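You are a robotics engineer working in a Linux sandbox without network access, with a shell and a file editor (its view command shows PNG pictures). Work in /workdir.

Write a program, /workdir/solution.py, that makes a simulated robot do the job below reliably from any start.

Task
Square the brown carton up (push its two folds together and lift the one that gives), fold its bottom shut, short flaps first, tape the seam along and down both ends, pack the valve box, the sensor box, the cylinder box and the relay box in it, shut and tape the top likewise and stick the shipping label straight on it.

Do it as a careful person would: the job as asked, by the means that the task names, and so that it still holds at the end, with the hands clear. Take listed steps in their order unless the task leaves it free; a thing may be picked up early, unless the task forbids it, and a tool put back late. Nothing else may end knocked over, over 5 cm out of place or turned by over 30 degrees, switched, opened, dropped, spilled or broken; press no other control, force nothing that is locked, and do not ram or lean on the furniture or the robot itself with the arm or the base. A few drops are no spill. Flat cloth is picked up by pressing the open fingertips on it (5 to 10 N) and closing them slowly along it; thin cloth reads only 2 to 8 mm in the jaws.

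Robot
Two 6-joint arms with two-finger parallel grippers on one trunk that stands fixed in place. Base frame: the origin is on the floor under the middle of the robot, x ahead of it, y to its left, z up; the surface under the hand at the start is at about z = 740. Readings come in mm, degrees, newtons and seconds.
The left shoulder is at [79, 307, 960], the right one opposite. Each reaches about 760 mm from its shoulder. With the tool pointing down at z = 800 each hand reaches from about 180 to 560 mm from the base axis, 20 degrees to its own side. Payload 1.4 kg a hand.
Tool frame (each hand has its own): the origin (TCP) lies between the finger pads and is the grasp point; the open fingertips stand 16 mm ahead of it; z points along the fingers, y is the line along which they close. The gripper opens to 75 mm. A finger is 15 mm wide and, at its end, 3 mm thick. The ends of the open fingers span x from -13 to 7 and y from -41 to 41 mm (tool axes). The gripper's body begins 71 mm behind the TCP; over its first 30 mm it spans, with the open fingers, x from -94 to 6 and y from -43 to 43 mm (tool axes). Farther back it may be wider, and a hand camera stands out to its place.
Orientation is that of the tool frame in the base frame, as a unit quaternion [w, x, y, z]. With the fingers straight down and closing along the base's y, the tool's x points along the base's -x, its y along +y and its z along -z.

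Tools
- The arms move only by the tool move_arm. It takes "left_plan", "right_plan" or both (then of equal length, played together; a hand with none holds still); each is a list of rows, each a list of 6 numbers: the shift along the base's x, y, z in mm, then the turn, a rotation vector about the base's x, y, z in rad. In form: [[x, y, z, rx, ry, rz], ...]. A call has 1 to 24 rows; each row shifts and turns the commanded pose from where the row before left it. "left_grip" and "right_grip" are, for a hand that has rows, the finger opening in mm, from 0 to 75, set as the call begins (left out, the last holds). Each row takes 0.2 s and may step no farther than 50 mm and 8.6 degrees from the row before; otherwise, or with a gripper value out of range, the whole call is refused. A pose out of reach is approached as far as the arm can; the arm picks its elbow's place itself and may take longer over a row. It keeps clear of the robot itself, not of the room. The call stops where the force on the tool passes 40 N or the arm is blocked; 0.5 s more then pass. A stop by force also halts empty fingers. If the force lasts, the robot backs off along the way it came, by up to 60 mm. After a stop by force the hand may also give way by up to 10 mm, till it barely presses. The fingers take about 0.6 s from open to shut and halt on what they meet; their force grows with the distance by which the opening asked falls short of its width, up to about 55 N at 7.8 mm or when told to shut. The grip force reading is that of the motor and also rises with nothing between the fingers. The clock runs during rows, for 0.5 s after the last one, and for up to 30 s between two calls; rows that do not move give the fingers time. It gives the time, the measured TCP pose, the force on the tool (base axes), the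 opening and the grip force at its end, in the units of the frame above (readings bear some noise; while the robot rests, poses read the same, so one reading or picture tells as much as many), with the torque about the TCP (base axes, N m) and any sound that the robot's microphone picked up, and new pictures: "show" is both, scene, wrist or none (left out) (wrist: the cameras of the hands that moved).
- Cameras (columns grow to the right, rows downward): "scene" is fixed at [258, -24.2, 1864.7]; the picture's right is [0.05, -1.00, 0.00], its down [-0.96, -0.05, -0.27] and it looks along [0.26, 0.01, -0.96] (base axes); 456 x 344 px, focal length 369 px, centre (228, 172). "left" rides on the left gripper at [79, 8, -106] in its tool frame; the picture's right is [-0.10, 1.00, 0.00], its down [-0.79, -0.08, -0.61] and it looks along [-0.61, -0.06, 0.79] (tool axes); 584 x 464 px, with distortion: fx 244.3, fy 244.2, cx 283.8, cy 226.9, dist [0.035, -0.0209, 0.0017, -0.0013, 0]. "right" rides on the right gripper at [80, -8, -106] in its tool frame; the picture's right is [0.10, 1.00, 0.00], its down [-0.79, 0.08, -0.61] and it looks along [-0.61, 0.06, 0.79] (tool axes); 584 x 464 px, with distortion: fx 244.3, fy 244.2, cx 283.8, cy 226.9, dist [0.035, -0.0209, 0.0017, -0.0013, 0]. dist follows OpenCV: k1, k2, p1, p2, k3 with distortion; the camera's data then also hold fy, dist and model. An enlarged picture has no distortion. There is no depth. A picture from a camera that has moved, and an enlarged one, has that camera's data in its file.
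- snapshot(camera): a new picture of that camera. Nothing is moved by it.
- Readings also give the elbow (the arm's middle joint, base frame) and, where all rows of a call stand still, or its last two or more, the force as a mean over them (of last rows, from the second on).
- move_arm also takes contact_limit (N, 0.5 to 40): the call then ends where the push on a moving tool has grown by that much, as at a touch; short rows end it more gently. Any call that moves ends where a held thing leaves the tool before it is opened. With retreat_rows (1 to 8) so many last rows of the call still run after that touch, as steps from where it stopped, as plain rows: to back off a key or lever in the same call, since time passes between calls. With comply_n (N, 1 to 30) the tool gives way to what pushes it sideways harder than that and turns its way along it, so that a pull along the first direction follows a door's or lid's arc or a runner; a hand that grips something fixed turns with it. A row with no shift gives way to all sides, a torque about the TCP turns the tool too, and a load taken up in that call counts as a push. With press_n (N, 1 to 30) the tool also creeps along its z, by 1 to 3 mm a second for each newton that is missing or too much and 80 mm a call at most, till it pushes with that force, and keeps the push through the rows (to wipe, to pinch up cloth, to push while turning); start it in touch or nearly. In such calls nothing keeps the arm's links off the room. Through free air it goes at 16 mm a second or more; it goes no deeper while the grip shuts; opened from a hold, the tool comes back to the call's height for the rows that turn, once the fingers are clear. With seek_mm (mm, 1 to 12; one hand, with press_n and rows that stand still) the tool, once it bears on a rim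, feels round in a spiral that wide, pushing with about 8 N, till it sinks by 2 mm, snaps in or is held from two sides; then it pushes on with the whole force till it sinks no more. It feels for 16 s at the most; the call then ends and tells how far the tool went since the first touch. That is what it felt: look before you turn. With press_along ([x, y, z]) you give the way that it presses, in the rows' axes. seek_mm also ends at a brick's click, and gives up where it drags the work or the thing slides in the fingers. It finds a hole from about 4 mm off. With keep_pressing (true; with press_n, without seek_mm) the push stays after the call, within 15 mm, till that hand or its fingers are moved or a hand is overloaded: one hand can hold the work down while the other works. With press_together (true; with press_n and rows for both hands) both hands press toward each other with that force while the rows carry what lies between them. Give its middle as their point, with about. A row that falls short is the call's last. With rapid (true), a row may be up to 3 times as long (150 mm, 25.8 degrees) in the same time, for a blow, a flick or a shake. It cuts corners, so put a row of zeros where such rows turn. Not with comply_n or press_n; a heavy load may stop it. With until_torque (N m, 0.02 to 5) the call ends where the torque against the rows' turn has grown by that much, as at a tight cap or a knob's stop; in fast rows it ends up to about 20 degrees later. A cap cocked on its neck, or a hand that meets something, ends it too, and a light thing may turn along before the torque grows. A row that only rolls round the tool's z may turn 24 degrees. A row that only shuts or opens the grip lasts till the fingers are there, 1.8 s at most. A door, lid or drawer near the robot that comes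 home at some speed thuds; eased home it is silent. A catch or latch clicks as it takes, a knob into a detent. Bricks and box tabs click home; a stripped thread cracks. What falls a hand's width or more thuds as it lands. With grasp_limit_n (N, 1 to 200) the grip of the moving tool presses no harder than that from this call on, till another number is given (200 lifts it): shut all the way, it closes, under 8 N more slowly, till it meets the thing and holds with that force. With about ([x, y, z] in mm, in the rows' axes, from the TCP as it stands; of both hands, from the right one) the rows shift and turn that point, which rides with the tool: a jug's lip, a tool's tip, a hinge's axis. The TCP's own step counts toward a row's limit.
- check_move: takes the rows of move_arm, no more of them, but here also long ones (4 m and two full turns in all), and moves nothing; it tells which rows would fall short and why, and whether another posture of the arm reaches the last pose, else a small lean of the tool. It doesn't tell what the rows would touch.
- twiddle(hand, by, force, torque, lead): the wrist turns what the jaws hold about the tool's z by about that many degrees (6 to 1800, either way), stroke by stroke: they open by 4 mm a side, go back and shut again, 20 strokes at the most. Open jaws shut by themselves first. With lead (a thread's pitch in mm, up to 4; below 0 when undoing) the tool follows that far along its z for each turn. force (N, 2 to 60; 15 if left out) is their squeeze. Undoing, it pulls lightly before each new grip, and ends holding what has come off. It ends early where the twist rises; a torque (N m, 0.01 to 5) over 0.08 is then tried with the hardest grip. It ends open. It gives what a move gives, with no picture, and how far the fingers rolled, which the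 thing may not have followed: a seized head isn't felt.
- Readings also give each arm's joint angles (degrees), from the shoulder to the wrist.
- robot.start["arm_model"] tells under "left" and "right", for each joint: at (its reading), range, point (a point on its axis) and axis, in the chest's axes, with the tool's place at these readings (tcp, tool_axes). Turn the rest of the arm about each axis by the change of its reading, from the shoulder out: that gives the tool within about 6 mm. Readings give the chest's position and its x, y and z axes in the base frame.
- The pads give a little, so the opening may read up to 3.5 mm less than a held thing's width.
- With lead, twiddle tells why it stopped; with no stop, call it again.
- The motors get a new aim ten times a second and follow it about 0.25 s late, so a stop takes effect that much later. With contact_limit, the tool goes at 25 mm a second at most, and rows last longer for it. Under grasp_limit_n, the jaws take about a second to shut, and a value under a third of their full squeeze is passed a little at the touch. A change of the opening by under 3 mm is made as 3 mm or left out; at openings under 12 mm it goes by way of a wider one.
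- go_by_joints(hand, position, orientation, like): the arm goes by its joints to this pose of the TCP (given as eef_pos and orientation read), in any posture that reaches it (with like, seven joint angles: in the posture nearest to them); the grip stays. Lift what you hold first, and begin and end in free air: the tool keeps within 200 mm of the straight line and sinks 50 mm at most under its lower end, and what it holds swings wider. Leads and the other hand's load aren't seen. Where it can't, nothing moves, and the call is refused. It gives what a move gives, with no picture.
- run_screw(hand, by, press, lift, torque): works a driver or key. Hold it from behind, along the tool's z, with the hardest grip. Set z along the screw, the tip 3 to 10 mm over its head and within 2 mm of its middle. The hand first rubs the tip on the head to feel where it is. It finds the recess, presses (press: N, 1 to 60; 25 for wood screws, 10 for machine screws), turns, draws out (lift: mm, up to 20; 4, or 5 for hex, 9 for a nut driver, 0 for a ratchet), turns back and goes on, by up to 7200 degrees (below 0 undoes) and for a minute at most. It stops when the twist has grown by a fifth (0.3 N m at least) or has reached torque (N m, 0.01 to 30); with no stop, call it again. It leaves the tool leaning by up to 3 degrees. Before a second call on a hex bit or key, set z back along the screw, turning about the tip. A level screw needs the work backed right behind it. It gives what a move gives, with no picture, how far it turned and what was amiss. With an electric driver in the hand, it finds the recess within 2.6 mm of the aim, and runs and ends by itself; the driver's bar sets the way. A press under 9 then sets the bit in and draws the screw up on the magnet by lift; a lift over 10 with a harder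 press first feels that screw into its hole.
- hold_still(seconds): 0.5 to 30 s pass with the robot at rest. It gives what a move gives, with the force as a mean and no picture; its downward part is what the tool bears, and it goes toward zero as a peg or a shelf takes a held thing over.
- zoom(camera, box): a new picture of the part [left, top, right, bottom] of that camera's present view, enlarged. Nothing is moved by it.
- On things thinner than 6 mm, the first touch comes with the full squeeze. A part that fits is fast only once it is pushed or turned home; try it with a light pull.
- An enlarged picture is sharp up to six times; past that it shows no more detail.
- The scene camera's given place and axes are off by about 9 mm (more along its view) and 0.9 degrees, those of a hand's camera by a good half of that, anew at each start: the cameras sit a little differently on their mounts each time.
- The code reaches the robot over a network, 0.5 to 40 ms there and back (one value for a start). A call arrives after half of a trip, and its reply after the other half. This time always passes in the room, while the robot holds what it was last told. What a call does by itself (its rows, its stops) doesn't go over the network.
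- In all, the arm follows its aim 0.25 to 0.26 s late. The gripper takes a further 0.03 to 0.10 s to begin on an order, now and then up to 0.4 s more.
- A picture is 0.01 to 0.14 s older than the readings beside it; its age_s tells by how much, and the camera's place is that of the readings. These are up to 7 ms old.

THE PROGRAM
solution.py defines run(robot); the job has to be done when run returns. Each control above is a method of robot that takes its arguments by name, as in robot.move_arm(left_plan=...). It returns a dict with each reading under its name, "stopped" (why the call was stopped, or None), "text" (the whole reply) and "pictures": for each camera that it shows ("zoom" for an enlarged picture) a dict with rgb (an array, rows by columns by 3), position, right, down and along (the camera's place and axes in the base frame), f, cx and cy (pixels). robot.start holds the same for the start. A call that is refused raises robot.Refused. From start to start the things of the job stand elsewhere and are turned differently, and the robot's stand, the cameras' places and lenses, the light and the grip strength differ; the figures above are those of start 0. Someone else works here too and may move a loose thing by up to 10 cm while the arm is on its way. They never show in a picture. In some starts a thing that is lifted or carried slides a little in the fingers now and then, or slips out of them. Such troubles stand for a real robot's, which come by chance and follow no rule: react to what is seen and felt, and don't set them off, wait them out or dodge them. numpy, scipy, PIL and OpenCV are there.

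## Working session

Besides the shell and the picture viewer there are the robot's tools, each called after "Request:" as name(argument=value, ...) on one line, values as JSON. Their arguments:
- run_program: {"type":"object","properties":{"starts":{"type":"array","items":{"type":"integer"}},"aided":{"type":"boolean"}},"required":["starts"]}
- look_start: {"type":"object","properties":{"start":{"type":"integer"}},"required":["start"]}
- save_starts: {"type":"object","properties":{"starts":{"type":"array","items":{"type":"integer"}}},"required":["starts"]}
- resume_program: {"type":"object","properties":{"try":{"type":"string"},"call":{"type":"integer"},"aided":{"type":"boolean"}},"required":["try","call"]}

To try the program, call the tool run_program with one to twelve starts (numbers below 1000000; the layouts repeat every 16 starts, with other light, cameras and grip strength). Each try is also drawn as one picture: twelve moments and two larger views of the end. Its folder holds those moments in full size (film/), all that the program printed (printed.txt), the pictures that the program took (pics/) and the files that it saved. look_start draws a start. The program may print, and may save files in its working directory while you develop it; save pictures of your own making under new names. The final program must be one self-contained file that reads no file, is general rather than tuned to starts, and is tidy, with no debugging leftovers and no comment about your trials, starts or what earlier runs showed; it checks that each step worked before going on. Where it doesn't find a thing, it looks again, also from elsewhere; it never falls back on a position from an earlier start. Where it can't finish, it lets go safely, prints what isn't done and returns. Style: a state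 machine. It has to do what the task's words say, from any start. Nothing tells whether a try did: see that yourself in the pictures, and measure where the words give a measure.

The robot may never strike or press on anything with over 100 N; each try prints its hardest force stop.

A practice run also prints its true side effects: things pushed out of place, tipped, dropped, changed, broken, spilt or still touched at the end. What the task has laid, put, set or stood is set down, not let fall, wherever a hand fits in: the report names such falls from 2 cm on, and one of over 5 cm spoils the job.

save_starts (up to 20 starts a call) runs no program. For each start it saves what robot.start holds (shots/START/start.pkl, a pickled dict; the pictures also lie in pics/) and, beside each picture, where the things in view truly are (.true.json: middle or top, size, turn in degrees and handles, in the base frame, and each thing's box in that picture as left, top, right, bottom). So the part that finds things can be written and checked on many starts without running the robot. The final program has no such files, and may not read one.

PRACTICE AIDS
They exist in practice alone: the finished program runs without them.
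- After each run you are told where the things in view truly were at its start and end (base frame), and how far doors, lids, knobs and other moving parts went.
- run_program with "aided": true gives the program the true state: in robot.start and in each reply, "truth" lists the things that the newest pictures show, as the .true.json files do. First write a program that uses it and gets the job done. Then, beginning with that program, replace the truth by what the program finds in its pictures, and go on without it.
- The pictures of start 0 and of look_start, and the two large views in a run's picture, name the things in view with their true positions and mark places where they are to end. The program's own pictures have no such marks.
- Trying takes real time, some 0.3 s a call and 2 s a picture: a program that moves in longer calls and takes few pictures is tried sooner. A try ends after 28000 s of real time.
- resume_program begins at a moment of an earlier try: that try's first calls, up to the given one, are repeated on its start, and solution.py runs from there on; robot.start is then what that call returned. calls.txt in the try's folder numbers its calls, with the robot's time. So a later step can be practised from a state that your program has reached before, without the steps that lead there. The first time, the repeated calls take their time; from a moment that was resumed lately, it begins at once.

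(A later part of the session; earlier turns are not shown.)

```bash
cd /workdir && cat src/c_things.py; cat harness.py; cat stub.py; cat lg; cat ed.py
```

```text
from b_arms import *
# ---------------------------------------------------------------- the things

HALF_LENGTH, HALF_WIDTH, HALF_HEIGHT, BOARD, FLAP = 110.0, 75.0, 52.4, 3.4, 76.2
HINGE = {"left": 47.2, "right": 47.2, "front": 50.6, "back": 50.6}
TOP, BOTTOM = 1, -1
FLAPS = list(itertools.product(HINGE, (TOP, BOTTOM)))
BOXES = {"valve box": ("blue", 85, 45, 36), "sensor box": ("yellow", 80, 36, 28),
         "cylinder box": ("white", 125, 34, 32), "relay box": ("green", 50, 40, 34)}
ROLLER, ROLLER_RADIUS = vec(141, -50, 0), 12.5
LABEL = vec(52, 32, 0.2)
CHEST = ("chest", pose(vec(0, 0, 680)), vec(155, 450, 200))


class Part(NamedTuple):
    """A block, or a drum round its z."""
    name: str
    colour: str
    pose: np.ndarray
    half: np.ndarray
    drum: bool = False


class Thing:
    """What is known of a thing: its pose, the angles of its moving parts and, in a hand, its pose in the tool frame."""
    name, balance, height = "", ZERO, 0.0
    range_x, grain, turns = (180, 820), 8.0, range(-180, 180, 8)  # where and how finely it is searched for
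    stands_out_to, hollow = np.inf, 0.0

    def __init__(self):
        self.T, self.angles = None, np.zeros(0)
        self.hand, self.grasp = None, None

    @property
    def p(self):
        return self.T[:3, 3]

    @property
    def yaw(self):
        return heading(self.T[:3, 0])

    def at(self, T):
        twin = copy.copy(self)
        twin.T, twin.angles = T, self.angles.copy()
        return twin

    def become(self, twin):
        vars(self).update(vars(twin))

    def bent(self, changes):
        twin = self.at(self.T)
        twin.angles += changes
        return twin

    def play(self):
        """How far its angles may be from what is believed."""
        return self.angles

    def shapes(self):
        """How it may look by now, each led by a cost."""
        return [(0, self)]

    def at_rest(self):
        """Its pose, set level on the table; of one not yet found, across the middle of the table."""
        xy, yaw = ((450, -100), np.pi / 2) if self.T is None else (self.p[:2], self.yaw)
        return pose(vec(*xy, TABLE + self.height), rz(yaw))

    def parts(self):
        raise NotImplementedError

    def blocks(self):
        return [(f"{self.name} {part.name}", self.T @ part.pose, part.half) for part in self.parts()]

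    def balls(self):
        """Its shape in its own frame, as balls (x, y, z, radius)."""
        found = []
        for part in self.parts():
            radius = max(part.half.min(), 12)
            rows = [np.linspace(-1, 1, len(fractions(h / radius - 0.2))) * max(h - radius, 0) for h in part.half]
            found += [[*p, 1.15 * radius] for p in apply(part.pose, list(itertools.product(*rows)))]
        return np.array(found)


class Carton(Thing):
    """x runs to the left wall, y to the back wall, z to the top; the angles are the walls' and then the flaps'."""
    name, grain, turns, hollow = "carton", 12.0, range(-90, 90, 5), 55.0

    def __init__(self):
        super().__init__()
        self.angles = rad([2.0] + [0.0] * len(FLAPS))

    @property
    def squareness(self):
        return deg(self.angles[0])

    @property
    def quarters(self):
        """How it is rolled: 0 upright, 1 on its front wall, 2 bottom up, 3 on its back wall."""
        return round(np.arctan2(self.T[2, 1], self.T[2, 2]) / (np.pi / 2)) % 4

    def flap(self, wall, end):
        return deg(self.angles[1 + FLAPS.index((wall, end))])

    def set_flaps(self, walls, end, degrees):
        self.angles[[1 + FLAPS.index((wall, end)) for wall in walls]] = rad(degrees)

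    def parts(self):
        c, s = np.cos(self.angles[0]), np.sin(self.angles[0])
        walls = {"left": (HALF_LENGTH * AHEAD, vec(s, c, 0), HALF_WIDTH), "right": (-HALF_LENGTH * AHEAD, vec(-s, -c, 0), HALF_WIDTH),
                 "front": (HALF_WIDTH * vec(c, -s, 0), -LEFTWARD, HALF_LENGTH), "back": (HALF_WIDTH * vec(-c, s, 0), LEFTWARD, HALF_LENGTH)}
        parts = []
        for wall, (middle, out, half) in walls.items():
            plate = pose(middle + out * BOARD / 2, np.column_stack([cross(UP, out), UP, out]))
            parts.append(Part(f"{wall} wall", "brown", plate, vec(half, HINGE[wall], BOARD / 2)))
            for end in (TOP, BOTTOM):
                R = rx(-end * rad(self.flap(wall, end)))
                swung = pose(end * (HINGE[wall] * LEFTWARD + FLAP / 2 * R[:, 1]), R)
                parts.append(Part(f"{wall} flap {end}", "brown", plate @ swung, vec(half - 3, FLAP / 2, BOARD / 2)))
        return parts

    def bent(self, changes):
        twin = self.opened(self.squareness + deg(changes[0]))
        twin.angles[1:] += changes[1:]
        return twin

    def play(self):
        if self.squareness < 4:
            return rad([0.2] + [0.5] * len(FLAPS))
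        shut = max(self.flap("front", end) for end in (TOP, BOTTOM)) > 80
        return rad([2 if shut else 10] + [3 if abs(self.flap(*flap)) < 20 else 7 for flap in FLAPS])

    def shapes(self):
        if self.quarters == 1:
            return [(0, self.opened(degrees)) for degrees in ((14, 30, 45, 60, 75, 90) if self.squareness > 4 else (2,))]
        return [(0, self), (0.05, self.at(self.resting(self.p, self.yaw, self.quarters - 1)))]

    def at_rest(self):
        T = super().at_rest()
        return self.resting(T[:3, 3], heading(T[:3, 0]), 1 if self.T is None else self.quarters)

    def resting(self, xy, yaw, quarters, lift=0.0):
        """Its pose there, so rolled, with its lowest edge that far over the table."""
        roll = quarters * np.pi / 2
        depth = max(HALF_HEIGHT * np.cos(roll), -(HINGE["front"] + FLAP) * np.cos(roll))
        depth += (HALF_WIDTH * np.sin(self.angles[0]) + BOARD) * abs(np.sin(roll))
        return pose(vec(xy[0], xy[1], TABLE + depth + lift), rz(yaw) @ rx(roll))

    def flight(self, spot):
        """Its poses from here to the spot, rolling on by a quarter."""
        swing = wrap(heading(spot[:3, 0]) - self.yaw)
        steps = [(t, 14) for t in np.linspace(0, 1, 7)] + [(1, -4)]
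        return [self.resting(self.p + t * (spot[:3, 3] - self.p), self.yaw + t * swing, self.quarters + t, lift) for t, lift in steps]

    def opened(self, degrees):
        """The carton on the same front wall, with its short walls raised so far."""
        def front(angle):
            return HALF_WIDTH * vec(np.cos(angle), -np.sin(angle), 0)
        twin = self.at(self.T @ pose(front(self.angles[0]) - front(rad(degrees))))
        twin.angles[0] = rad(degrees)
        return twin

    def lid(self):
        """The work frame in the middle of its upper end."""
        return pose(self.p + HALF_HEIGHT * UP, rz(self.yaw))

    def fold(self):
        """The work frame on the table under its left fold, while it lies on its front wall."""
        p = self.p + (HALF_LENGTH + HALF_WIDTH * np.cos(self.angles[0])) * self.T[:3, 0]
        return pose(vec(p[0], p[1], TABLE), rz(self.yaw))


class Box(Thing):
    """Once it is packed, stowed is its pose in the frame of the carton's lid."""
    squeeze, weight, grain, turns = 25, 0.9, 6.0, range(-90, 90, 10)

    def __init__(self, name):
        super().__init__()
        self.name, self.colour, self.half = name, BOXES[name][0], vec(*BOXES[name][1:]) / 2
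        self.stowed = None

    @property
    def width(self):
        return 2 * self.half[1]

    @property
    def height(self):
        return self.half[2]

    def parts(self):
        if self.colour == "white":
            return [Part("top", "white", pose(self.half * UP), vec(*self.half[:2], 0.2)), Part("sides", "", pose(), self.half)]
        return [Part("", self.colour, pose(), self.half)]

    def hold(self, x):
        return vec(x, 0, max(self.half[2] - 7, 25 - self.half[2]))

    def holds(self):
        """Where the TCP may take it, the best first."""
        return [self.hold(x) for x in (0, -20, 20) if abs(x) < self.half[0] - 15]


class Gun(Thing):
    """x runs from the handle to the roller; it lies with z up."""
    name, squeeze, weight, width, balance = "tape gun", 200, 4.2, 24.0, vec(15, 0, 0)
    height = 29.0

    def parts(self):
        return [Part("roll", "orange", pose(vec(37, 9.5, 0)), vec(53, 53, 24), True),
                Part("hub", "red", pose(vec(37, 9.5, 24)), vec(37, 37, 0.5), True),
                Part("handle", "red", pose(vec(-89, -17, 0)), vec(63, 10.5, 14.5)),
                Part("roller", "dark", pose(ROLLER), vec(ROLLER_RADIUS, ROLLER_RADIUS, 26), True),
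                Part("blade", "", pose(vec(112, -28, 0)), vec(20, 9, 27))]

    def holds(self):
        return [vec(-64, -17, -6), vec(-85, -17, -6)]


class Feeder(Thing):
    """x runs from the label's free end to the back; the angles tell how far the label lies aside (in 100 mm) and askew."""
    name, height = "feeder", 37.4

    def __init__(self):
        super().__init__()
        self.angles, self.loaded = np.zeros(3), True

    def play(self):
        return vec(0.02, 0.04, 0.07)

    def offered(self):
        return pose(vec(100 * self.angles[0] - 31, 100 * self.angles[1], self.height + LABEL[2]), rz(self.angles[2]))

    def parts(self):
        return [Part("label", "white", self.offered(), LABEL)] * self.loaded + [Part("body", "dark", pose(vec(2, 0, 0)), vec(55, 60, self.height))]


class Board(Thing):
    """The picture board that leans at the back of the table; its origin is the middle of its foot, and y points to the robot."""
    name, range_x, grain, turns = "board", (540, 900), 7.0, range(-14, 15, 2)
    stands_out_to = 90.0
    lean = pose(R=rx(rad(15)))

    def parts(self):
        return [Part("", "white", self.lean @ pose(vec(0, 0, 200)), vec(212, 0.5, 200))]

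    def blocks(self):
        return [("board", self.T @ self.lean @ pose(vec(0, -50, 200)), vec(225, 50, 200))]


class Label(Thing):
    """x runs away from its free end."""
    name, weight, width = "label", 0.0, 0.0

    def parts(self):
        return [Part("", "white", pose(), LABEL)]


class World:
    """The things and the table's near and left edges."""

    def __init__(self):
        self.carton, self.gun, self.feeder, self.label, self.board = Carton(), Gun(), Feeder(), Label(), Board()
        self.boxes = [Box(name) for name in BOXES]
        self.things = [self.carton, self.gun, self.feeder, self.label, *self.boxes]
        self.near, self.left = 0.0, 0.0

    def known(self):
        return [thing for thing in self.things if thing.T is not None]

    def held(self, hand):
        return next((thing for thing in self.things if thing.hand == hand), None)

    def blocks(self):
        blocks = [("table", pose(vec(700, 0, TABLE - 100)), vec(520, 1500, 100)), CHEST]
        return blocks + [block for thing in [self.board, *self.things] if thing.T is not None and not thing.hand for block in thing.blocks()]
"""dev harness: logging, recording, resuming"""
import sys,os,pickle,time,glob,traceback,io; sys.path[:0]=['/workdir/src','/workdir']
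import g_job as J
from g_job import *
from truth import *
import facts
_log=None
def log(*a,**k):
    global _log
    _log=_log or open('log.txt','a',buffering=1); print(*a,file=_log)
STD=('taken','time','left_','right_','chest','left joints allow','right joints allow','stops so far')
class Spy:
    def __init__(s,robot):
        s.r=robot; s.start=robot.start; s.Refused=robot.Refused; s.n=0; s.truth={}; s.ever={}; s.job=None; s.npic=0; s.rec=open('rec.pkl','wb'); s.take(robot.start)
    def take(s,r):
        if r.get('truth'): s.truth={t['name']:t for t in r['truth']}; s.ever.update(s.truth); s.since={**getattr(s,'since',{}),**s.truth}
    def __getattr__(s,name):
        if name.startswith('__') or name=='since': raise AttributeError(name)
        f=getattr(s.r,name)
        def g(**k):
            r=f(**k); s.n+=1
            if name not in ('zoom','snapshot'): s.since={}
            s.take(r)
            ex=[l for l in r['text'].split('\n') if not l.startswith(STD) and 'times; it has' not in l and l.strip()]
            if ex: log(f'   [{s.n}] !{name}:',' | '.join(ex))
            for c,p in (r.get('pictures') or {}).items():
                s.npic+=1; s.dump('pic',dict(call=name,args=k,key=c,pic={**p,'rgb':cv2.imencode('.png',p['rgb'])[1].tobytes()}))
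            return r
        return g
    def dump(s,kind,d): pickle.dump((kind,s.n,d),s.rec); s.rec.flush()
class LogArms(Arms):
    def play(s,paths,*a,**k):
        try: Arms.play(s,paths,*a,**k)
        finally:
            f=sys._getframe(1)
            while f.f_code.co_name in('move','drive','travel','go','roll'): f=f.f_back
            w=s.robot.job.world; c=true_carton(s.robot.truth,w.carton) if s.robot.truth else None; t=say(c); same=t==getattr(s,'_t','?'); s._t=t
            x=''
            if w.gun.hand and c and 'red tape gun' in s.robot.truth and 'right' in paths:
                g=w.gun.at(s.now('right')@w.gun.grasp); L=inv(c.lid()); x=f' roller goal{apply(inv(w.carton.lid())@s.aim("right")@w.gun.grasp,ROLLER).round()} true{apply(L@true_thing(s.robot.truth,g).T,ROLLER).round()}'
            log(f'   [{s.robot.n}] {f.f_code.co_name} t{s.reply["time"]:.0f}',*[f"{h[0].upper()} lag{s.lag(h).round()} F{s.exerted(h,s.goal[h].at).round()} g{s.opening(h)}" for h in paths],x,'' if same else '| '+t)
class P(pickle.Pickler):
    def persistent_id(s,o): return 'robot' if isinstance(o,Spy) else None
    def reducer_override(s,o):
        if isinstance(o,View): return (object.__new__,(View,),{**{k:v for k,v in vars(o).items() if k not in('rgb','maps','light','blank')},'light':Shape(o.light.shape)})
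        return NotImplemented
class Shape:
    def __init__(s,shape): s.shape=shape
def freeze(o): b=io.BytesIO(); P(b).dump((o,dict(BASE))); return b.getvalue()
def thaw(b,robot):
    u=pickle.Unpickler(io.BytesIO(b)); u.persistent_load=lambda i:robot; o,base=u.load(); BASE.update(base); return o
def records(f):
    with open(f,'rb') as h:
        while True:
            try: yield pickle.load(h)
            except Exception: return
def watch(E):
    look=E.look
    def logged(s,things,hands=(),*a,**k):
        R=s.robot; things=list(things); t0=time.process_time(); R.dump('look',dict(job=freeze(R.job),things=[t.name for t in things],hands=list(hands),a=a,k=k,state=R.job.state.__name__))
        out=look(s,things,hands,*a,**k); R.dump('seen',dict(truth=R.since))
        log(f'   [{R.n}] look',''.join(h[0] for h in hands),f'cpu{time.process_time()-t0:.1f}',*[f'{t.name} {say(t)}'+(' MISSING' if t in out else '')+(f' err {wrong(t,true_thing(R.since,t))}' if R.since and t.T is not None else '')+' %d/%d;'%s.tally.get(t.name,(0,0)) for t in things])
        return out
    E.look=logged
    fit,search=E.fit,E.search
    def fit2(s,*a):
        out=fit(s,*a)
        if out: log('      refuted',*[t.name+' %d/%d'%s.tally[t.name] for t in out])
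        return out
    def search2(s,t,*a):
        out=search(s,t,*a); log(f'      search {t.name} {s.score:.2f} {say(t) if out else None}'); return out
    E.fit,E.search=fit2,search2
    fp=E.find_packed
    def fp2(s,b):
        out=fp(s,b); t=s.robot.truth.get(b.name); log(f'      packed {b.name} {out} {b.stowed[:3,3].round()}',t and f"true {apply(inv(s.world.carton.lid()),t['centre']).round()} y{wrap(t['yaw']-deg(s.world.carton.yaw),180):.0f} tilt{t['tilt']}"); return out
    E.find_packed=fp2
class Stop(Exception): pass
def frozen(run,call,kind='state',robot=None):
    d=[d for k,n,d in records(glob.glob(f'/workdir/runs/{run}/rec.pkl')[0]) if k==kind and n<=call][-1]; return thaw(d['job'],robot)
def stepwise(job,say,rows=2):
    """from now on plays a few rows at a time and logs say()"""
    A=job.arms
    def play(s,paths,*a,**k):
        n=max(map(len,paths.values()))
        if k.get('rapid'): return Arms.play(s,paths,*a,**k)
        for i in range(0,n,rows): Arms.play(s,{h:p[i:i+rows] or p[-1:] for h,p in paths.items()},*a,**k); log(f'   [{s.robot.n}]',say())
    LogArms.play=play
def play(robot,resume=None,until=None,mishaps=99,then=None,first=None):
    """resume=(try, call); until=(state name, end)"""
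    R=Spy(robot); E=J.Eyes; watch(E); t0=time.time()
    def said(*a): log('!!',*a); print(*a)
    J.print=said
    def wrap_state(name,f):
        def g(s):
            R.dump('state',dict(job=freeze(s),state=name)); log(f'== [{R.n}] {name} t{s.arms.reply["time"]:.0f} wall{time.time()-t0:.0f} pics{R.npic}')
            if until in((name,s.end),name) or sum(s.mishaps.values())-m0>=mishaps: raise Stop
            return f(s)
        g.__name__=name; return g
    import inspect,re
    for name in set(re.findall(r'self\.(\w+)(?: if .* else self\.\w+)?$',''.join(l for l in inspect.getsourcelines(Job)[0] if ' return ' in l),re.M))|{'survey','turn_over'}:
        if callable(getattr(Job,name,None)): setattr(Job,name,wrap_state(name,getattr(Job,name)))
    if resume:
        d=[d for kind,n,d in records(glob.glob(f'/workdir/runs/{resume[0]}*/rec.pkl')[0]) if kind=='state' and n==resume[1]][0]
        job=thaw(d['job'],R); R.n=resume[1]
    else:
        arms,world=LogArms(R),World(); job=Job(arms,world,E(R,arms,world))
    R.job=job; m0=sum(job.mishaps.values())
    try:
        if first: first(job)
        job.run()
    except Stop:
        if then: then(job)
    except Exception: log(traceback.format_exc()); print('CRASH')
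    log(f'== [{R.n}] end t{job.arms.reply["time"]:.0f} wall{time.time()-t0:.0f} pics{R.npic}')
import sys; sys.path.insert(0,'/workdir')
from harness import play
def run(robot): play(robot,mishaps=2)
#!/bin/bash
# lg run [from-call to-call]: compact log
awk -v a=${2:-0} -v b=${3:-99999} '{ if (match($0,/\[[0-9]+\] /)) n=substr($0,RSTART+1,RLENGTH-3)+0; if (n>=a && n<=b) print }' /workdir/runs/$1/log.txt | sed 's/  */ /g; s/\[ /[/g; s/\. / /g; s/\.\]/]/g; s/ \]/]/g; s/-0\([] ]\)/0\1/g'
"""helpers for editing the sources"""
import re,glob
def _f(n): return glob.glob(f'/workdir/src/{n}_*.py')[0] if len(n)==1 else n
def rep(n,a,b):
    f=_f(n); s=open(f).read(); assert s.count(a)==1,(s.count(a),a); open(f,'w').write(s.replace(a,b))
def fun(n,new,name=None,after=None):
    """replace (or add after another) a function / method / class"""
    f=_f(n); s=open(f).read(); new=new.strip('\n')
    name=name or re.search(r'(?:def|class) (\w+)',new).group(1); key=after or name
    ind=re.match(' *',new).group(0) if new else ' *'
    ms=list(re.finditer(rf'^({ind})(?:def|class) {key}\b.*\n',s,re.M)); assert len(ms)==1,(key,len(ms)); m=ms[0]; ind=m.group(1)
    e=m.end()+re.match(rf'(?:\n*{ind} +\S.*\n)*',s[m.end():]).end(); gap='\n' if ind else '\n\n'
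    s=s[:e]+gap+new+'\n'+s[e:] if after else (s[:m.start()]+new+'\n'+s[e:] if new else s[:m.start()-len(gap)]+s[e:])
    open(f,'w').write(s)
```

```bash
cd /workdir && cat src/f_eyes.py
```

```text
from e_strokes import *
# ---------------------------------------------------------------- pictures

# A colour's range of hue (degrees) and its least saturation; brown takes in the tape's orange.
HUES = {"brown": (15, 46, 0.22), "orange": (20, 42, 0.5), "yellow": (36, 62, 0.2), "red": (-20, 14, 0.35),
        "green": (95, 160, 0.13), "blue": (200, 240, 0.3)}
COLOURS = [*HUES, "white", "dark", ""]
WARM = COLOURS.index("yellow")  # the colours up to this one do not show against each other
BARE_TABLE = np.array([[x, y, TABLE] for x in range(380, 600, 12) for y in range(-700, 190, 12)])
ARM_GROUPS = [range(0, 9), range(9, 18), range(18, 27), range(27, 31), (26, 31, 32), range(32, 38)]
HIDDEN = -1


def sample(image, pixels, *layer, order=1, outside=0):
    return ndimage.map_coordinates(image, np.broadcast_arrays(*layer, pixels[..., 1], pixels[..., 0]), order=order, cval=outside)


def circle(n):
    return np.array([[np.cos(a), np.sin(a)] for a in 2 * np.pi * fractions(n)])


@functools.cache
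def wireframe(half, drum):
    """Points along a part's edges, each with the normals of the two faces that meet there."""
    ring = circle(24) if drum else itertools.product((-1, 1), repeat=2)
    hull, rows = ConvexHull([vec(*xy, z) * half for xy in ring for z in (-1, 1)]), []
    for (face, k), neighbour in np.ndenumerate(hull.neighbors):
        a, b = hull.equations[[face, neighbour], :3]
        p, q = hull.points[np.delete(hull.simplices[face], k)]
        if face < neighbour and a @ b < 0.999 and norm(q - p) > 2:
            steps = fractions(norm(q - p) / 7)
            rows += [[p + t * (q - p), a, b] for t in steps - steps[0] / 2]
    return hull.points, *np.array(rows).transpose(1, 0, 2)


class Rim(NamedTuple):
    """Points of an outline: their part and colour, their place and the way out, in the room and in the picture."""
    part: np.ndarray
    colour: np.ndarray
    point: np.ndarray
    out: np.ndarray
    pixel: np.ndarray
    normal: np.ndarray
    scale: np.ndarray


class View:
    """A picture freed of distortion, with a map for each colour."""

    def __init__(self, camera, picture, arms, greys):
        self.camera = camera
        self.joints = {hand: (arms.angles(hand), arms.opening(hand)) for hand in SIDE}
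        self.f = vec(picture["f"], picture.get("fy", picture["f"]))
        self.centre = vec(picture["cx"], picture["cy"]) - 0.5
        self.T = frame(picture["position"], picture["along"], x=vec(*picture["right"]))
        rgb = picture["rgb"].astype(np.float32) + 8
        if "dist" in picture:
            rgb = cv2.undistort(rgb, np.vstack([np.column_stack([np.diag(self.f), self.centre]), UP]), vec(*picture["dist"]))
        self.blank = ndimage.binary_dilation(rgb[..., 1] < 8, iterations=3, border_value=1)
        greys[camera] = self.table_grey(rgb, greys.get(camera, vec(140, 140, 133)))
        self.rgb = np.float32(rgb / greys[camera])
        hue, saturation, self.light = cv2.split(cv2.cvtColor(cv2.GaussianBlur(self.rgb, (0, 0), 0.6), cv2.COLOR_RGB2HSV))
        maps = {"white": np.clip((self.light - 1.04) / 0.28, 0, 1.3) * (saturation < 0.17), "dark": (self.light < 0.68) & (saturation < 0.3)}
        for colour, (low, high, least) in HUES.items():
            maps[colour] = ((hue - low) % 360 < high - low) & (saturation > least)
        for colour in ("yellow", "green", "blue"):
            maps[colour] = np.maximum(maps[colour], 0.5 * maps["white"])
        lettering = np.ones((2 * round(self.f[0] / (70 if camera in SIDE else 330)) + 1,) * 2)
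        self.maps = np.array([cv2.morphologyEx(np.float32(maps[colour]), cv2.MORPH_CLOSE, lettering) for colour in COLOURS[:-1]])

    def table_grey(self, rgb, before):
        """The colour of the bare table in this picture, or as before if too little of it shows."""
        greys = sample(rgb.transpose(2, 0, 1), self.project(BARE_TABLE)[0][:, None], np.arange(3), order=0) / before
        greys = greys[(greys[:, 1] > 0.67) & (np.ptp(greys, axis=1) < 0.2 * greys[:, 1])]
        return before * np.median(greys, axis=0) if len(greys) > 60 else before

    def project(self, points):
        """Their pixels and depths."""
        local = (points - self.T[:3, 3]) @ self.T[:3, :3]
        return local[..., :2] / np.maximum(local[..., 2:], 1) * self.f + self.centre, local[..., 2]

    def paint(self, canvas, points, value, radii=None):
        """Fills the outline of these points, or of balls round them."""
        pixels, depths = self.project(points)
        ahead = depths > (15 if radii is None else radii + 12)
        if radii is not None:
            pixels = pixels[:, None] + circle(8) * (radii * self.f[0] / np.maximum(depths, 1))[:, None, None]
        if ahead.any():
            cv2.fillConvexPoly(canvas, cv2.convexHull(np.int32(16 * pixels[ahead].reshape(-1, 2))), int(value), shift=4)

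    def hidden(self, offsets):
        """Where the picture shows nothing, or an arm."""
        canvas = np.zeros(self.blank.shape, np.uint8)
        self.paint(canvas, apply(CHEST[1], wireframe(tuple(CHEST[2]), False)[1]), 1)
        for hand, (q, opening) in self.joints.items():
            balls = arm_balls(hand, q + offsets[hand], opening)
            for group in ARM_GROUPS[:3 if hand == self.camera else None]:
                self.paint(canvas, balls[group, :3], 1, balls[group, 3] + (1 if hand == self.camera else 5))
        return (canvas > 0) | self.blank | (cv2.dilate(canvas, np.ones((61, 61))) * self.maps[-1] * (self.camera in SIDE) > 0)

    def outlines(self, things, hidden):
        """The part of each thing's outline that should show."""
        canvas, eye, rims = np.full(hidden.shape, len(COLOURS), np.int16), self.T[:3, 3], {}
        for number, thing in enumerate(sorted(things, key=lambda t: -norm(t.p - eye)), 1):
            rows = []
            for k, part in sorted(enumerate(thing.parts()), key=lambda p: -norm(apply(thing.T, p[1].pose[:3, 3]) - eye)):
                T, colour = thing.T @ part.pose, COLOURS.index(part.colour)
                corners, points, a, b = wireframe(tuple(part.half), part.drum)
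                self.paint(canvas, apply(T, np.vstack([corners, points])), 16 * number + max(colour, WARM))
                rays = points - apply(inv(T), eye)
                on = ((rays * a).sum(1) * (rays * b).sum(1) < 0) & bool(part.colour)
                out = np.abs((rays * b).sum(1))[on, None] * a[on] + np.abs((rays * a).sum(1))[on, None] * b[on]
                rows.append((np.full(len(out), k), np.full(len(out), colour), apply(T, points[on]), out @ T[:3, :3].T))
            rims[thing] = number, self.rim(*map(np.concatenate, zip(*rows)))
        canvas[hidden] = HIDDEN
        for thing, (number, rim) in rims.items():
            inside, outside = (sample(canvas, rim.pixel + d * rim.normal, order=0, outside=HIDDEN) for d in (-2.5, 2.5))
            own = np.maximum(rim.colour, WARM)
            shows = (inside == 16 * number + own) & (outside % 16 != own) & (outside != HIDDEN)
            shows &= (rim.scale > 0) & (rim.point[:, 2] < TABLE + thing.stands_out_to)
            rims[thing] = Rim(*(column[shows] for column in rim))
        return rims

    def rim(self, part, colour, point, out):
        out = out / norm(out, axis=1, keepdims=True)
        pixel, depth = self.project(point)
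        normal = out @ self.T[:3, :2]
        length = norm(normal, axis=1)
        return Rim(part, colour, point, out, pixel, normal / length[:, None], self.f[0] / depth / length)

    def misses(self, rim, reach):
        """How many pixels farther out than each point its colour ends; nan where it does not within reach."""
        steps = np.arange(-int(reach.max()) - 3, int(reach.max()) + 4)
        profiles = sample(self.maps, rim.pixel[:, None] + steps[:, None] * rim.normal[:, None], rim.colour[:, None])
        drops = ndimage.correlate1d(profiles, vec(1, 1, 1, 0, -1, -1, -1) / 3) * (np.abs(steps) <= reach[:, None])
        best = (drops * (1 - 0.25 * (steps / reach[:, None]) ** 2)).argmax(1)
        across = rim.pixel[:, None] + (steps[best, None] + np.arange(-3, 4))[..., None] * rim.normal[:, None]
        changes = (np.diff(sample(self.rgb.transpose(2, 0, 1), across[:, :, None], np.arange(3)), axis=1) ** 2).sum(2) + 1e-9
        return np.where(drops.max(1) > 0.4, steps[best] + changes @ np.arange(-2.5, 3) / changes.sum(1), np.nan)

    def find_fingertips(self, tool):
        """The fingertips that stand out in a hand's own picture: their places on the tool and their pixels."""
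        tips = {side: vec(7, side * (self.joints[self.camera][1] / 2 + 1.5), 16) for side in (1, -1)}
        pixels = {side: self.project(apply(tool, tip))[0] for side, tip in tips.items()}
        drawn, found = np.full(self.light.shape, 255, np.uint8), []
        for side, pixel in pixels.items():
            wedge = np.array([[-1.5, 0.7], [1.5, 0.7], [13, 18], [-5, 18]]) * (side, 1) * self.f / 244
            cv2.fillConvexPoly(drawn, np.int32(16 * (pixel + wedge)), 0, cv2.LINE_AA, 4)
        for side, (u, v) in ((side, np.int32(pixel)) for side, pixel in pixels.items()):
            match = cv2.matchTemplate(np.minimum(self.light[v - 34:v + 35, u - 34:u + 35], 0.9), np.float32(drawn[v - 10:v + 11, u - 10:u + 11]), cv2.TM_CCOEFF_NORMED)
            _, likeness, _, place = cv2.minMaxLoc(match)
            if likeness > 0.88:
                found.append((tips[side], pixels[side] + place - 24))
        return found


# ---------------------------------------------------------------- finding things

def own_twists(T):
    """How a body moves (shift of the origin, turn) when it shifts along and turns about its own axes."""
    R = T[:3, :3]
    return np.block([[R, np.cross(T[:3, 3], R.T).T], [np.zeros((3, 3)), R]])


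def nudged(T, step):
    return T @ pose(step[:3], rot(step[3:]))


class Eyes:
    """Fits the things' outlines to the pictures; a Kalman filter also learns how the cameras sit and how the joints misread."""

    def __init__(self, robot, arms, world):
        self.robot, self.arms, self.world, self.greys = robot, arms, world, {}
        first = {camera: View(camera, picture, arms, self.greys) for camera, picture in robot.start["pictures"].items()}
        self.mount = {camera: inv(arms.now(camera)) @ view.T if camera in SIDE else view.T for camera, view in first.items()}
        self.overview, self.unused = first["scene"], [first[hand] for hand in SIDE]
        sizes = {**dict.fromkeys(first, 6), "left arm": 9, "right arm": 9, **{t.name: 6 + len(t.angles) for t in world.things}}
        self.slot = {name: slice(end - size, end) for (name, size), end in zip(sizes.items(), np.cumsum(list(sizes.values())))}
        self.cov = np.eye(sum(sizes.values()))
        self.doubt("scene", np.diag(vec(7, 7, 14, *rad([0.7] * 3)) ** 2))
        for hand in SIDE:
            self.doubt(hand, np.diag(vec(3.5, 3.5, 6, *rad([0.45] * 3)) ** 2))
            A = np.diag(vec(*rad([0.6, 0.6, 0.6, 2.5, 2.5, 2.5]), 3, 3, 3))
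            A[6:, :6] = -jacobian(hand, rad([0, 25, 90, 65, 90, 0]), ZERO) @ A[:6, :6]  # joints are off by degrees, yet the TCP only by millimetres
            self.doubt(hand + " arm", A @ A.T)

    def doubt(self, name, cov):
        slot = self.slot[name]
        self.cov[slot], self.cov[:, slot] = 0, 0
        self.cov[slot, slot] = cov

    def loosen(self, thing):
        """Allows for the thing having slid on the table or in the fingers."""
        if thing.hand:
            R, spread = thing.grasp[:3, :3], vec(4, 0.7, 4, *rad([1, 4, 1]))
        else:
            thing.T = thing.at_rest()
            R, spread = thing.T[:3, :3], vec(15, 15, 0.8, *rad([0.5, 0.5, 8]))
        A = block_diag(R.T * spread[:3], R.T * spread[3:], np.diag(thing.play()))
        self.doubt(thing.name, A @ A.T)

    # ---- taking pictures

    def scene_view(self, things):
        """The whole scene, or the part round these things enlarged."""
        if not things:
            self.overview = View("scene", self.robot.snapshot(camera="scene")["pictures"]["scene"], self.arms, self.greys)
            return self.overview
        size = vec(*self.overview.light.shape[::-1])
        pixels, depths = self.overview.project(np.array([thing.p for thing in things]))
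        half = size * min(((np.ptp(pixels, axis=0) + 500 * self.overview.f / depths.mean()) / size).max(), 1) / 2
        middle = np.clip((pixels.min(0) + pixels.max(0)) / 2, half, size - half)
        reply = self.robot.zoom(camera="scene", box=[round(x) for x in (*(middle - half), *(middle + half))])
        return View("scene", reply["pictures"]["zoom"], self.arms, self.greys)

    def hand_view(self, hand):
        return View(hand, self.robot.snapshot(camera=hand)["pictures"][hand], self.arms, self.greys)

    def tool(self, view):
        return fk(view.camera, view.joints[view.camera][0] + self.arms.offset[view.camera]) if view.camera in SIDE else pose()

    def place(self, views):
        """Puts the cameras and the held things where they are now believed to be."""
        for view in views:
            view.T = self.tool(view) @ self.mount[view.camera]
        for thing in self.world.things:
            if thing.hand:
                thing.T = self.arms.now(thing.hand) @ thing.grasp

    # ---- fitting

    def twists(self, view, name, T, hand):
        """How a body moves with each number of the filter's state."""
        twists = np.zeros((6, len(self.cov)))
        twists[:, self.slot[name]][:, :6] = own_twists(T)
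        if hand in SIDE:
            twists[:, self.slot[hand + " arm"]] = np.hstack([joint_twists(hand, view.joints[hand][0] + self.arms.offset[hand]), np.eye(6, 3)])
        return twists

    def slopes(self, view, rim, twists, thing=None):
        """How many pixels each point of a rim moves out with each number of the filter's state."""
        slopes = np.hstack([rim.out, np.cross(rim.point, rim.out)]) @ (twists - self.twists(view, view.camera, view.T, view.camera))
        if thing and len(thing.angles):
            before = np.array([inv(thing.T @ part.pose) for part in thing.parts()])
            for k, change in enumerate(0.001 * np.eye(len(thing.angles))):
                twin = thing.bent(change)
                moves = (twin.T @ np.array([part.pose for part in twin.parts()]) @ before - np.eye(4))[rim.part, :3] / 0.001
                slopes[:, self.slot[thing.name].start + 6 + k] = np.einsum("ni,nij,nj->n", rim.out, moves, np.insert(rim.point, 3, 1, axis=1))
        return slopes * rim.scale[:, None]

    def measure(self, view, tips, things, reach):
        """Slopes, misses and noise (pixels) of each thing's outline and of the fingertips."""
        for thing, rim in view.outlines(things, view.hidden(self.arms.offset)).items():
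            if len(rim.part) > 3:
                slopes = self.slopes(view, rim, self.twists(view, thing.name, thing.T, thing.hand), thing)
                noise = np.hypot(0.8, 0.8 * rim.scale)
                likely = 3 * np.sqrt(((slopes @ self.cov) * slopes).sum(1))
                yield thing, slopes, view.misses(rim, 3 * noise + np.minimum(likely, reach)), noise
        for tip, pixel in tips:
            point = apply(self.tool(view), tip)
            rim = view.rim(None, None, np.array([point] * 2), np.cross(point - view.T[:3, 3], view.T[:3, :2].T))
            twists = self.twists(view, view.camera, np.zeros((4, 4)), view.camera)
            yield None, self.slopes(view, rim, twists), ((pixel - rim.pixel) * rim.normal).sum(1), np.full(2, 1.5)

    def shift(self, step):
        for camera, mount in self.mount.items():
            self.mount[camera] = nudged(mount, step[self.slot[camera]])
        for hand in SIDE:
            self.arms.offset[hand] = self.arms.offset[hand] + step[self.slot[hand + " arm"]][:6]
            BASE[hand] = BASE[hand] + step[self.slot[hand + " arm"]][6:]
        for thing in self.world.known():
            own = step[self.slot[thing.name]]
            if thing.hand:
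                thing.grasp = nudged(thing.grasp, own[:6])
            thing.become(thing.at(nudged(thing.T, own[:6])).bent(own[6:]))

    def fit(self, views, things):
        """Gives the things whose outlines disagree with the pictures; if there are none, the fit is kept."""
        prior, moved = np.linalg.inv(self.cov), np.zeros(len(self.cov))
        self.place(views)
        tips = [view.find_fingertips(self.tool(view)) if view.camera in SIDE else [] for view in views]
        for reach in (28, 20, 14, 9, 5, 3, 1, 0):
            weights, pull, seen, agreed = prior.copy(), -prior @ moved, Counter(), Counter()
            for view, found in zip(views, tips):
                for thing, slopes, misses, noise in self.measure(view, found, things, reach):
                    good, misses = np.isfinite(misses), np.nan_to_num(misses)
                    weight = good * min(1, 12 / max(good.sum(), 1)) / ((noise + reach / 4) ** 2 + misses ** 2 / 2)
                    weights += slopes.T * weight @ slopes
                    pull += slopes.T * weight @ misses
                    seen[thing] += len(good)
                    agreed[thing] += good.sum()
            step = np.linalg.solve(weights, pull)
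            moved += step
            self.shift(step)
            self.place(views)
        self.tally = {thing.name: (agreed[thing], seen[thing]) for thing in things if seen[thing]}
        refuted = [thing for thing in things if agreed[thing] < 0.6 * seen[thing] - 5]
        if refuted:
            self.shift(-moved)
            self.place(views)
        else:
            self.cov = np.linalg.inv(weights)
        return refuted

    # ---- searching

    def search(self, thing, views, reach):
        """Tries the thing at every place within reach and every turn; takes the best if it is good enough."""
        start = thing.at(thing.at_rest())
        grid = np.array([[x, y, start.p[2]] for x in np.arange(*thing.range_x, thing.grain) for y in np.arange(-850, 450, thing.grain)]) - start.p
        grid = grid[norm(grid, axis=1) < reach]
        grid = grid[block_gaps(*Room(self.world.blocks(), ignore=(thing.name, "table")).arrays(), np.insert(start.p + grid, 3, 0, axis=1)).min(0) > 0]
        best, found = 0.34, None
        for view in views:
            hidden = view.hidden(self.arms.offset)
            maps = np.where(hidden, np.nan, view.maps)
            far = ndimage.distance_transform_edt(~(maps[COLOURS.index(thing.parts()[0].colour)] > 0.7))
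            pixels, depths = view.project(start.p + grid)
            shifts = grid[sample(far, pixels, order=0, outside=1e4) * np.abs(depths) / view.f[0] < 2 * thing.grain + thing.hollow]
            if not len(shifts):
                continue
            centred = copy.copy(view)
            centred.T, centred.f = frame(view.T[:3, 3], start.p - view.T[:3, 3], x=AHEAD), vec(0.6, 0.6) * norm(start.p - view.T[:3, 3])
            centred.centre = vec(*hidden.shape[::-1]) / 2
            for (cost, shape), turn in itertools.product(start.shapes(), thing.turns):
                twin = shape.at(turned(shape.T, rad(turn) * UP, shape.p))
                rim = centred.outlines([twin], np.zeros_like(hidden))[twin]
                rim = Rim(*(column[::len(column) // 50 + 1] for column in rim))
                inside, outside = (sample(maps, view.project(shifts[:, None] + rim.point + d * rim.out)[0], rim.colour, order=0, outside=np.nan)
                                   for d in np.outer((-1, 1), thing.grain * np.resize((0.6, 1.2), len(rim.part)))[..., None])
                scores = np.nan_to_num(inside - outside - 0.2).mean(1) - cost
                if scores.max() > best:
                    best, found = scores.max(), twin.at(shifted(twin.T, shifts[scores.argmax()]))
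        self.score = best
        if found:
            thing.become(found)
        return bool(found)

    def look(self, things, hands=(), everywhere=False):
        """Looks with the scene camera and these hands' cameras; gives those of the things that it does not find."""
        self.place([self.overview])
        views = [self.scene_view(() if everywhere else things), *map(self.hand_view, hands)]
        self.place(views)
        self.latest = views[0]
        for hand in SIDE:
            slot = self.slot[hand + " arm"]
            self.cov[slot, slot] += np.diag(vec(*rad([0.1, 0.1, 0.1, 0.3, 0.3, 0.3]), 0.3, 0.3, 0.3) ** 2)
        missing = [thing for thing in things if thing.T is None and not self.search(thing, views, np.inf)]
        searched = set()
        for thing in (thing for thing in things if thing not in missing):
            if everywhere and len(thing.shapes()) > 1:
                self.search(thing, views[:1], 160)
            self.loosen(thing)
        while refuted := self.fit(views + self.unused, [thing for thing in self.world.known() if thing not in missing]):
            for thing in refuted:
                if thing.hand or thing in searched or not self.search(thing, views, np.inf if everywhere else 160):
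                    missing.append(thing)
                searched.add(thing)
                self.loosen(thing)
        self.unused = []
        return [thing for thing in things if thing in missing]

    def find_table(self):
        """Finds the bright rim at the table's near and left edges, and the board at its back."""
        view, world = self.overview, self.world

        def edge(lines, inward):
            outside, *inside = (sample(view.light, view.project(lines + d * inward)[0], outside=np.nan) for d in (-6, 5, 20, 35))
            return lines[np.nan_to_num(np.clip(np.min(inside, axis=0) - outside, 0, 0.5)).mean(1).argmax(), 0]
        world.near = edge(np.array([[[x, y, TABLE] for y in range(-650, 190, 10)] for x in range(160, 420, 3)]), AHEAD)[0]
        world.left = edge(np.array([[[world.near + x, y, TABLE] for x in range(20, 400, 10)] for y in range(170, 450, 3)]), -LEFTWARD)[1]
        return self.search(world.board, [view], np.inf)

    def find_packed(self, box):
        """Finds a packed box's top in the last picture, near where it was put; tells whether it is there."""
        def cover(places):
            tops = apply(box.stowed, np.array([vec(*xy, 1) for xy in places]) * box.half)
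            pixels = self.latest.project(apply(self.world.carton.lid(), shifts[:, None] + tops))[0]
            return np.minimum(sample(self.latest.maps, pixels, COLOURS.index(box.colour)), 1).mean(1)
        shifts = np.array([[a, b, 0] for a in range(-40, 41, 2) for b in range(-44, 45, 2)])
        inside = cover(itertools.product(np.linspace(-0.95, 0.95, 14), np.linspace(-0.9, 0.9, 6)))
        best = (inside - cover(itertools.product((-1.12, -1.05, 1.05, 1.12), (-0.5, 0.5))) / 3 - norm(shifts, axis=1) / 1000).argmax()
        if inside[best] > 0.4:
            box.stowed = shifted(box.stowed, shifts[best])
        return inside[best] > 0.4

    def taped(self):
        """Whether the last picture shows tape along the carton's upper seam."""
        seam = apply(self.world.carton.lid(), [[s, across, 0] for s in range(-100, 101, 10) for across in (-6, 6)])
        return sample(self.latest.maps, self.latest.project(seam)[0], COLOURS.index("orange")).mean() > 0.7
```

```bash
cd /workdir && ./lg 059_start5 | tail -32 | cut -c1-330; echo ------; ./lg 059_start3 | tail -40 | cut -c1-250
```

```text
 [102] tape t187 R lag[-8 76 -77] F[2 -2 -9] g21.9 roller goal[126 0 -66] true[57 35 13] 
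 [103] !move_arm: the left forearm leant on something, up to 8 N | heard: snap, rip
 [103] tape t191 R lag[-35 48 -62] F[-4 3 -8] g22.1 roller goal[171 0 -50] true[103 -3 14] 
 [104] !move_arm: the left forearm leant on something, up to 7 N
 [104] tape t192 L lag[-3 0 6] F[0 -1 0] g30.2 | (428,-121,871) y125 roll180 sq87 lb93 rb95 fb90 bb90
 [105] !move_arm: the left forearm leant on something, up to 5 N
 [105] tape t195 L lag[1 2 -1] F[0 1 -3] g30.2 | (423,-116,866) y124 roll-180 sq87 lb93 rb94 fb90 bb90
 [106] tape t196 R lag[1 -4 -1] F[1 -1 -2] g21.8 roller goal[196 0 45] true[187 -8 43] | (423,-115,866) y124 roll180 sq87 lb93 rb94 fb90 bb90
== [106] put_gun_down t196 wall196 pics34
 [107] !move_arm: right hand out of reach, approached as far as the arm can: row 6 (row 6: the arm would meet the robot's body; short by 21.0 mm and 4.0 degrees) | heard: snap
 [107] set_down t199 R lag[0 0 0] F[0 1 -4] g21.8 roller goal[370 84 27] true[356 80 19] | (423,-115,866) y124 roll180 sq87 lb93 rb90 fb87 bb88
!! put_gun_down: the arm was stopped (out of reach)
 [108] !move_arm: right hand out of reach, approached as far as the arm can: row 1 (row 1: the arm would meet the robot's body; short by 35.0 mm and 3.0 degrees)
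 [108] back_off t200 R lag[0 0 0] F[0 1 -4] g21.8 roller goal[370 84 26] true[356 80 19] 
!! put_gun_down: the arm was stopped (out of reach)
 [109] !move_arm: right hand out of reach, approached as far as the arm can: row 1 (row 1: the arm would meet the robot's body; short by 34.0 mm and 3.0 degrees)
 [109] back_off t201 R lag[0 0 0] F[0 1 -4] g21.8 roller goal[370 84 26] true[356 80 19] 
!! put_gun_down: the arm was stopped (out of reach)
 [110] !move_arm: right hand out of reach, approached as far as the arm can: row 1 (row 1: the arm would meet the robot's body; short by 33.0 mm and 3.0 degrees)
 [110] back_off t202 R lag[0 0 0] F[0 1 -4] g21.8 roller goal[370 84 26] true[355 81 20] 
!! put_gun_down: the arm was stopped (out of reach)
 [111] !move_arm: right hand out of reach, approached as far as the arm can: row 1 (row 1: the arm would meet the robot's body; short by 33.0 mm and 3.0 degrees)
 [111] back_off t202 R lag[0 0 0] F[0 1 -4] g21.8 roller goal[370 84 26] true[357 79 19] 
!! put_gun_down: the arm was stopped (out of reach)
 [112] !move_arm: right hand out of reach, approached as far as the arm can: row 1 (row 1: the arm would meet the robot's body; short by 34.0 mm and 3.0 degrees)
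 [112] back_off t203 R lag[0 0 0] F[0 1 -4] g21.8 roller goal[370 84 26] true[357 79 19] 
!! put_gun_down: the arm was stopped (out of reach)
 [113] !move_arm: right hand out of reach, approached as far as the arm can: row 1 (row 1: the arm would meet the robot's body; short by 33.0 mm and 3.0 degrees)
 [113] back_off t204 R lag[0 0 0] F[0 1 -4] g21.8 roller goal[370 84 26] true[357 79 19] 
!! put_gun_down: the arm was stopped (out of reach)
!! not done: bottom taped, boxes packed, top shut, top taped, tape gun put back, label stuck on
== [113] end t204 wall205 pics34
------
== [35] slide t68 wall64 pics17
 [36] approach t71 R lag[2 1 -1] F[0 0 -1] g75.0 | (416,-192,746) y103 roll90 sq2 
 [38] look r cpu0.3 carton (411,-192,746) y102 roll90 sq2 err [-4.8 0.2 -0.4] [0.1 0.1 -0.6] 264/265;
 [39] settle t72 R lag[5 1 4] F[0 0 1] g75.0 
 [40] slide t76 R lag[-3 3 1] F[0 1 0] g75.0 | (417,-193,746) y101 roll90 sq2 
 [41] park t79 R lag[1 2 -3] F[0 0 -2] g75.0 
 [42] look cpu0.2 carton (412,-194,746) y100 roll90 sq2 err [-4.6 -0.2 -0.3] [0.3 0.1 -0.6] 363/364;
== [42] make_room t79 wall72 pics20
== [42] slide t79 wall72 pics20
 [43] approach t83 R lag[3 1 0] F[0 0 -1] g75.0 
 [45] look r cpu0.3 carton (412,-193,746) y101 roll90 sq2 err [-4.8 0.3 -0.4] [0.1 0.1 -0.7] 258/259;
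 [46] settle t84 R lag[3 1 3] F[0 0 1] g75.0 
 [47] slide t88 R lag[-3 3 1] F[0 1 0] g75.0 | (417,-194,746) y101 roll90 sq2 
 [48] park t91 R lag[0 0 -1] F[0 0 -3] g75.0 | (417,-194,746) y101 roll91 sq2 
 [49] look cpu0.1 carton (412,-194,746) y100 roll90 sq2 err [-4.8 -0.5 0.4] [0 -0.6 -0.9] 361/362;
== [49] make_room t91 wall79 pics23
== [49] slide t91 wall80 pics23
 [50] approach t94 R lag[2 1 0] F[0 0 -1] g75.0 | (417,-194,746) y101 roll90 sq2 
 [52] look r cpu0.3 carton (412,-193,746) y100 roll90 sq2 err [-5 0.3 -0.4] [0 0.1 -0.7] 262/263;
 [53] settle t95 R lag[2 0 1] F[0 0 1] g75.0 
 [54] slide t99 R lag[-4 3 0] F[0 1 0] g75.0 
 [55] park t102 R lag[0 2 -2] F[0 0 -2] g75.0 | (417,-194,746) y101 roll91 sq2 
 [56] look cpu0.2 carton (412,-194,746) y100 roll90 sq2 err [-5.1 -0.6 0.4] [0 -0.6 -0.9] 360/361;
== [56] make_room t102 wall87 pics26
== [56] slide t102 wall87 pics26
 [57] approach t105 R lag[1 0 1] F[0 0 0] g75.0 | (417,-194,746) y101 roll90 sq2 
 [59] look r cpu0.3 carton (411,-194,746) y100 roll90 sq2 err [-5.3 0.1 -0.3] [0 0 -0.8] 262/264;
 [60] slide t109 R lag[-3 3 0] F[0 1 -2] g75.0 
 [61] park t112 R lag[-1 2 0] F[0 0 -2] g75.0 
 [62] look cpu0.2 carton (412,-195,746) y100 roll90 sq2 err [-5.1 -0.4 0] [0 -0.1 -0.7] 361/362;
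== [62] make_room t112 wall96 pics29
== [62] slide t112 wall96 pics29
 [63] approach t115 R lag[0 2 1] F[0 1 -2] g75.0 
 [65] look r cpu0.3 carton (411,-194,746) y100 roll90 sq2 err [-5.4 0.3 -0.3] [0.1 0.1 -0.7] 261/262;
 [66] settle t116 R lag[1 0 1] F[0 0 0] g75.0 
 [67] slide t120 R lag[-2 3 0] F[0 1 2] g75.0 | (417,-195,746) y100 roll90 sq2 
 [68] park t123 R lag[0 2 -1] F[0 0 -3] g75.0 | (417,-195,746) y100 roll91 sq2 
 [69] look cpu0.2 carton (412,-195,746) y99 roll90 sq2 err [-5.2 -0.3 0.4] [0 -0.6 -0.8] 365/365;
!! not done: carton squared, bottom shut, bottom taped, boxes packed, top shut, top taped, tape gun put back, label stuck on
== [69] end t123 wall104 pics32
```

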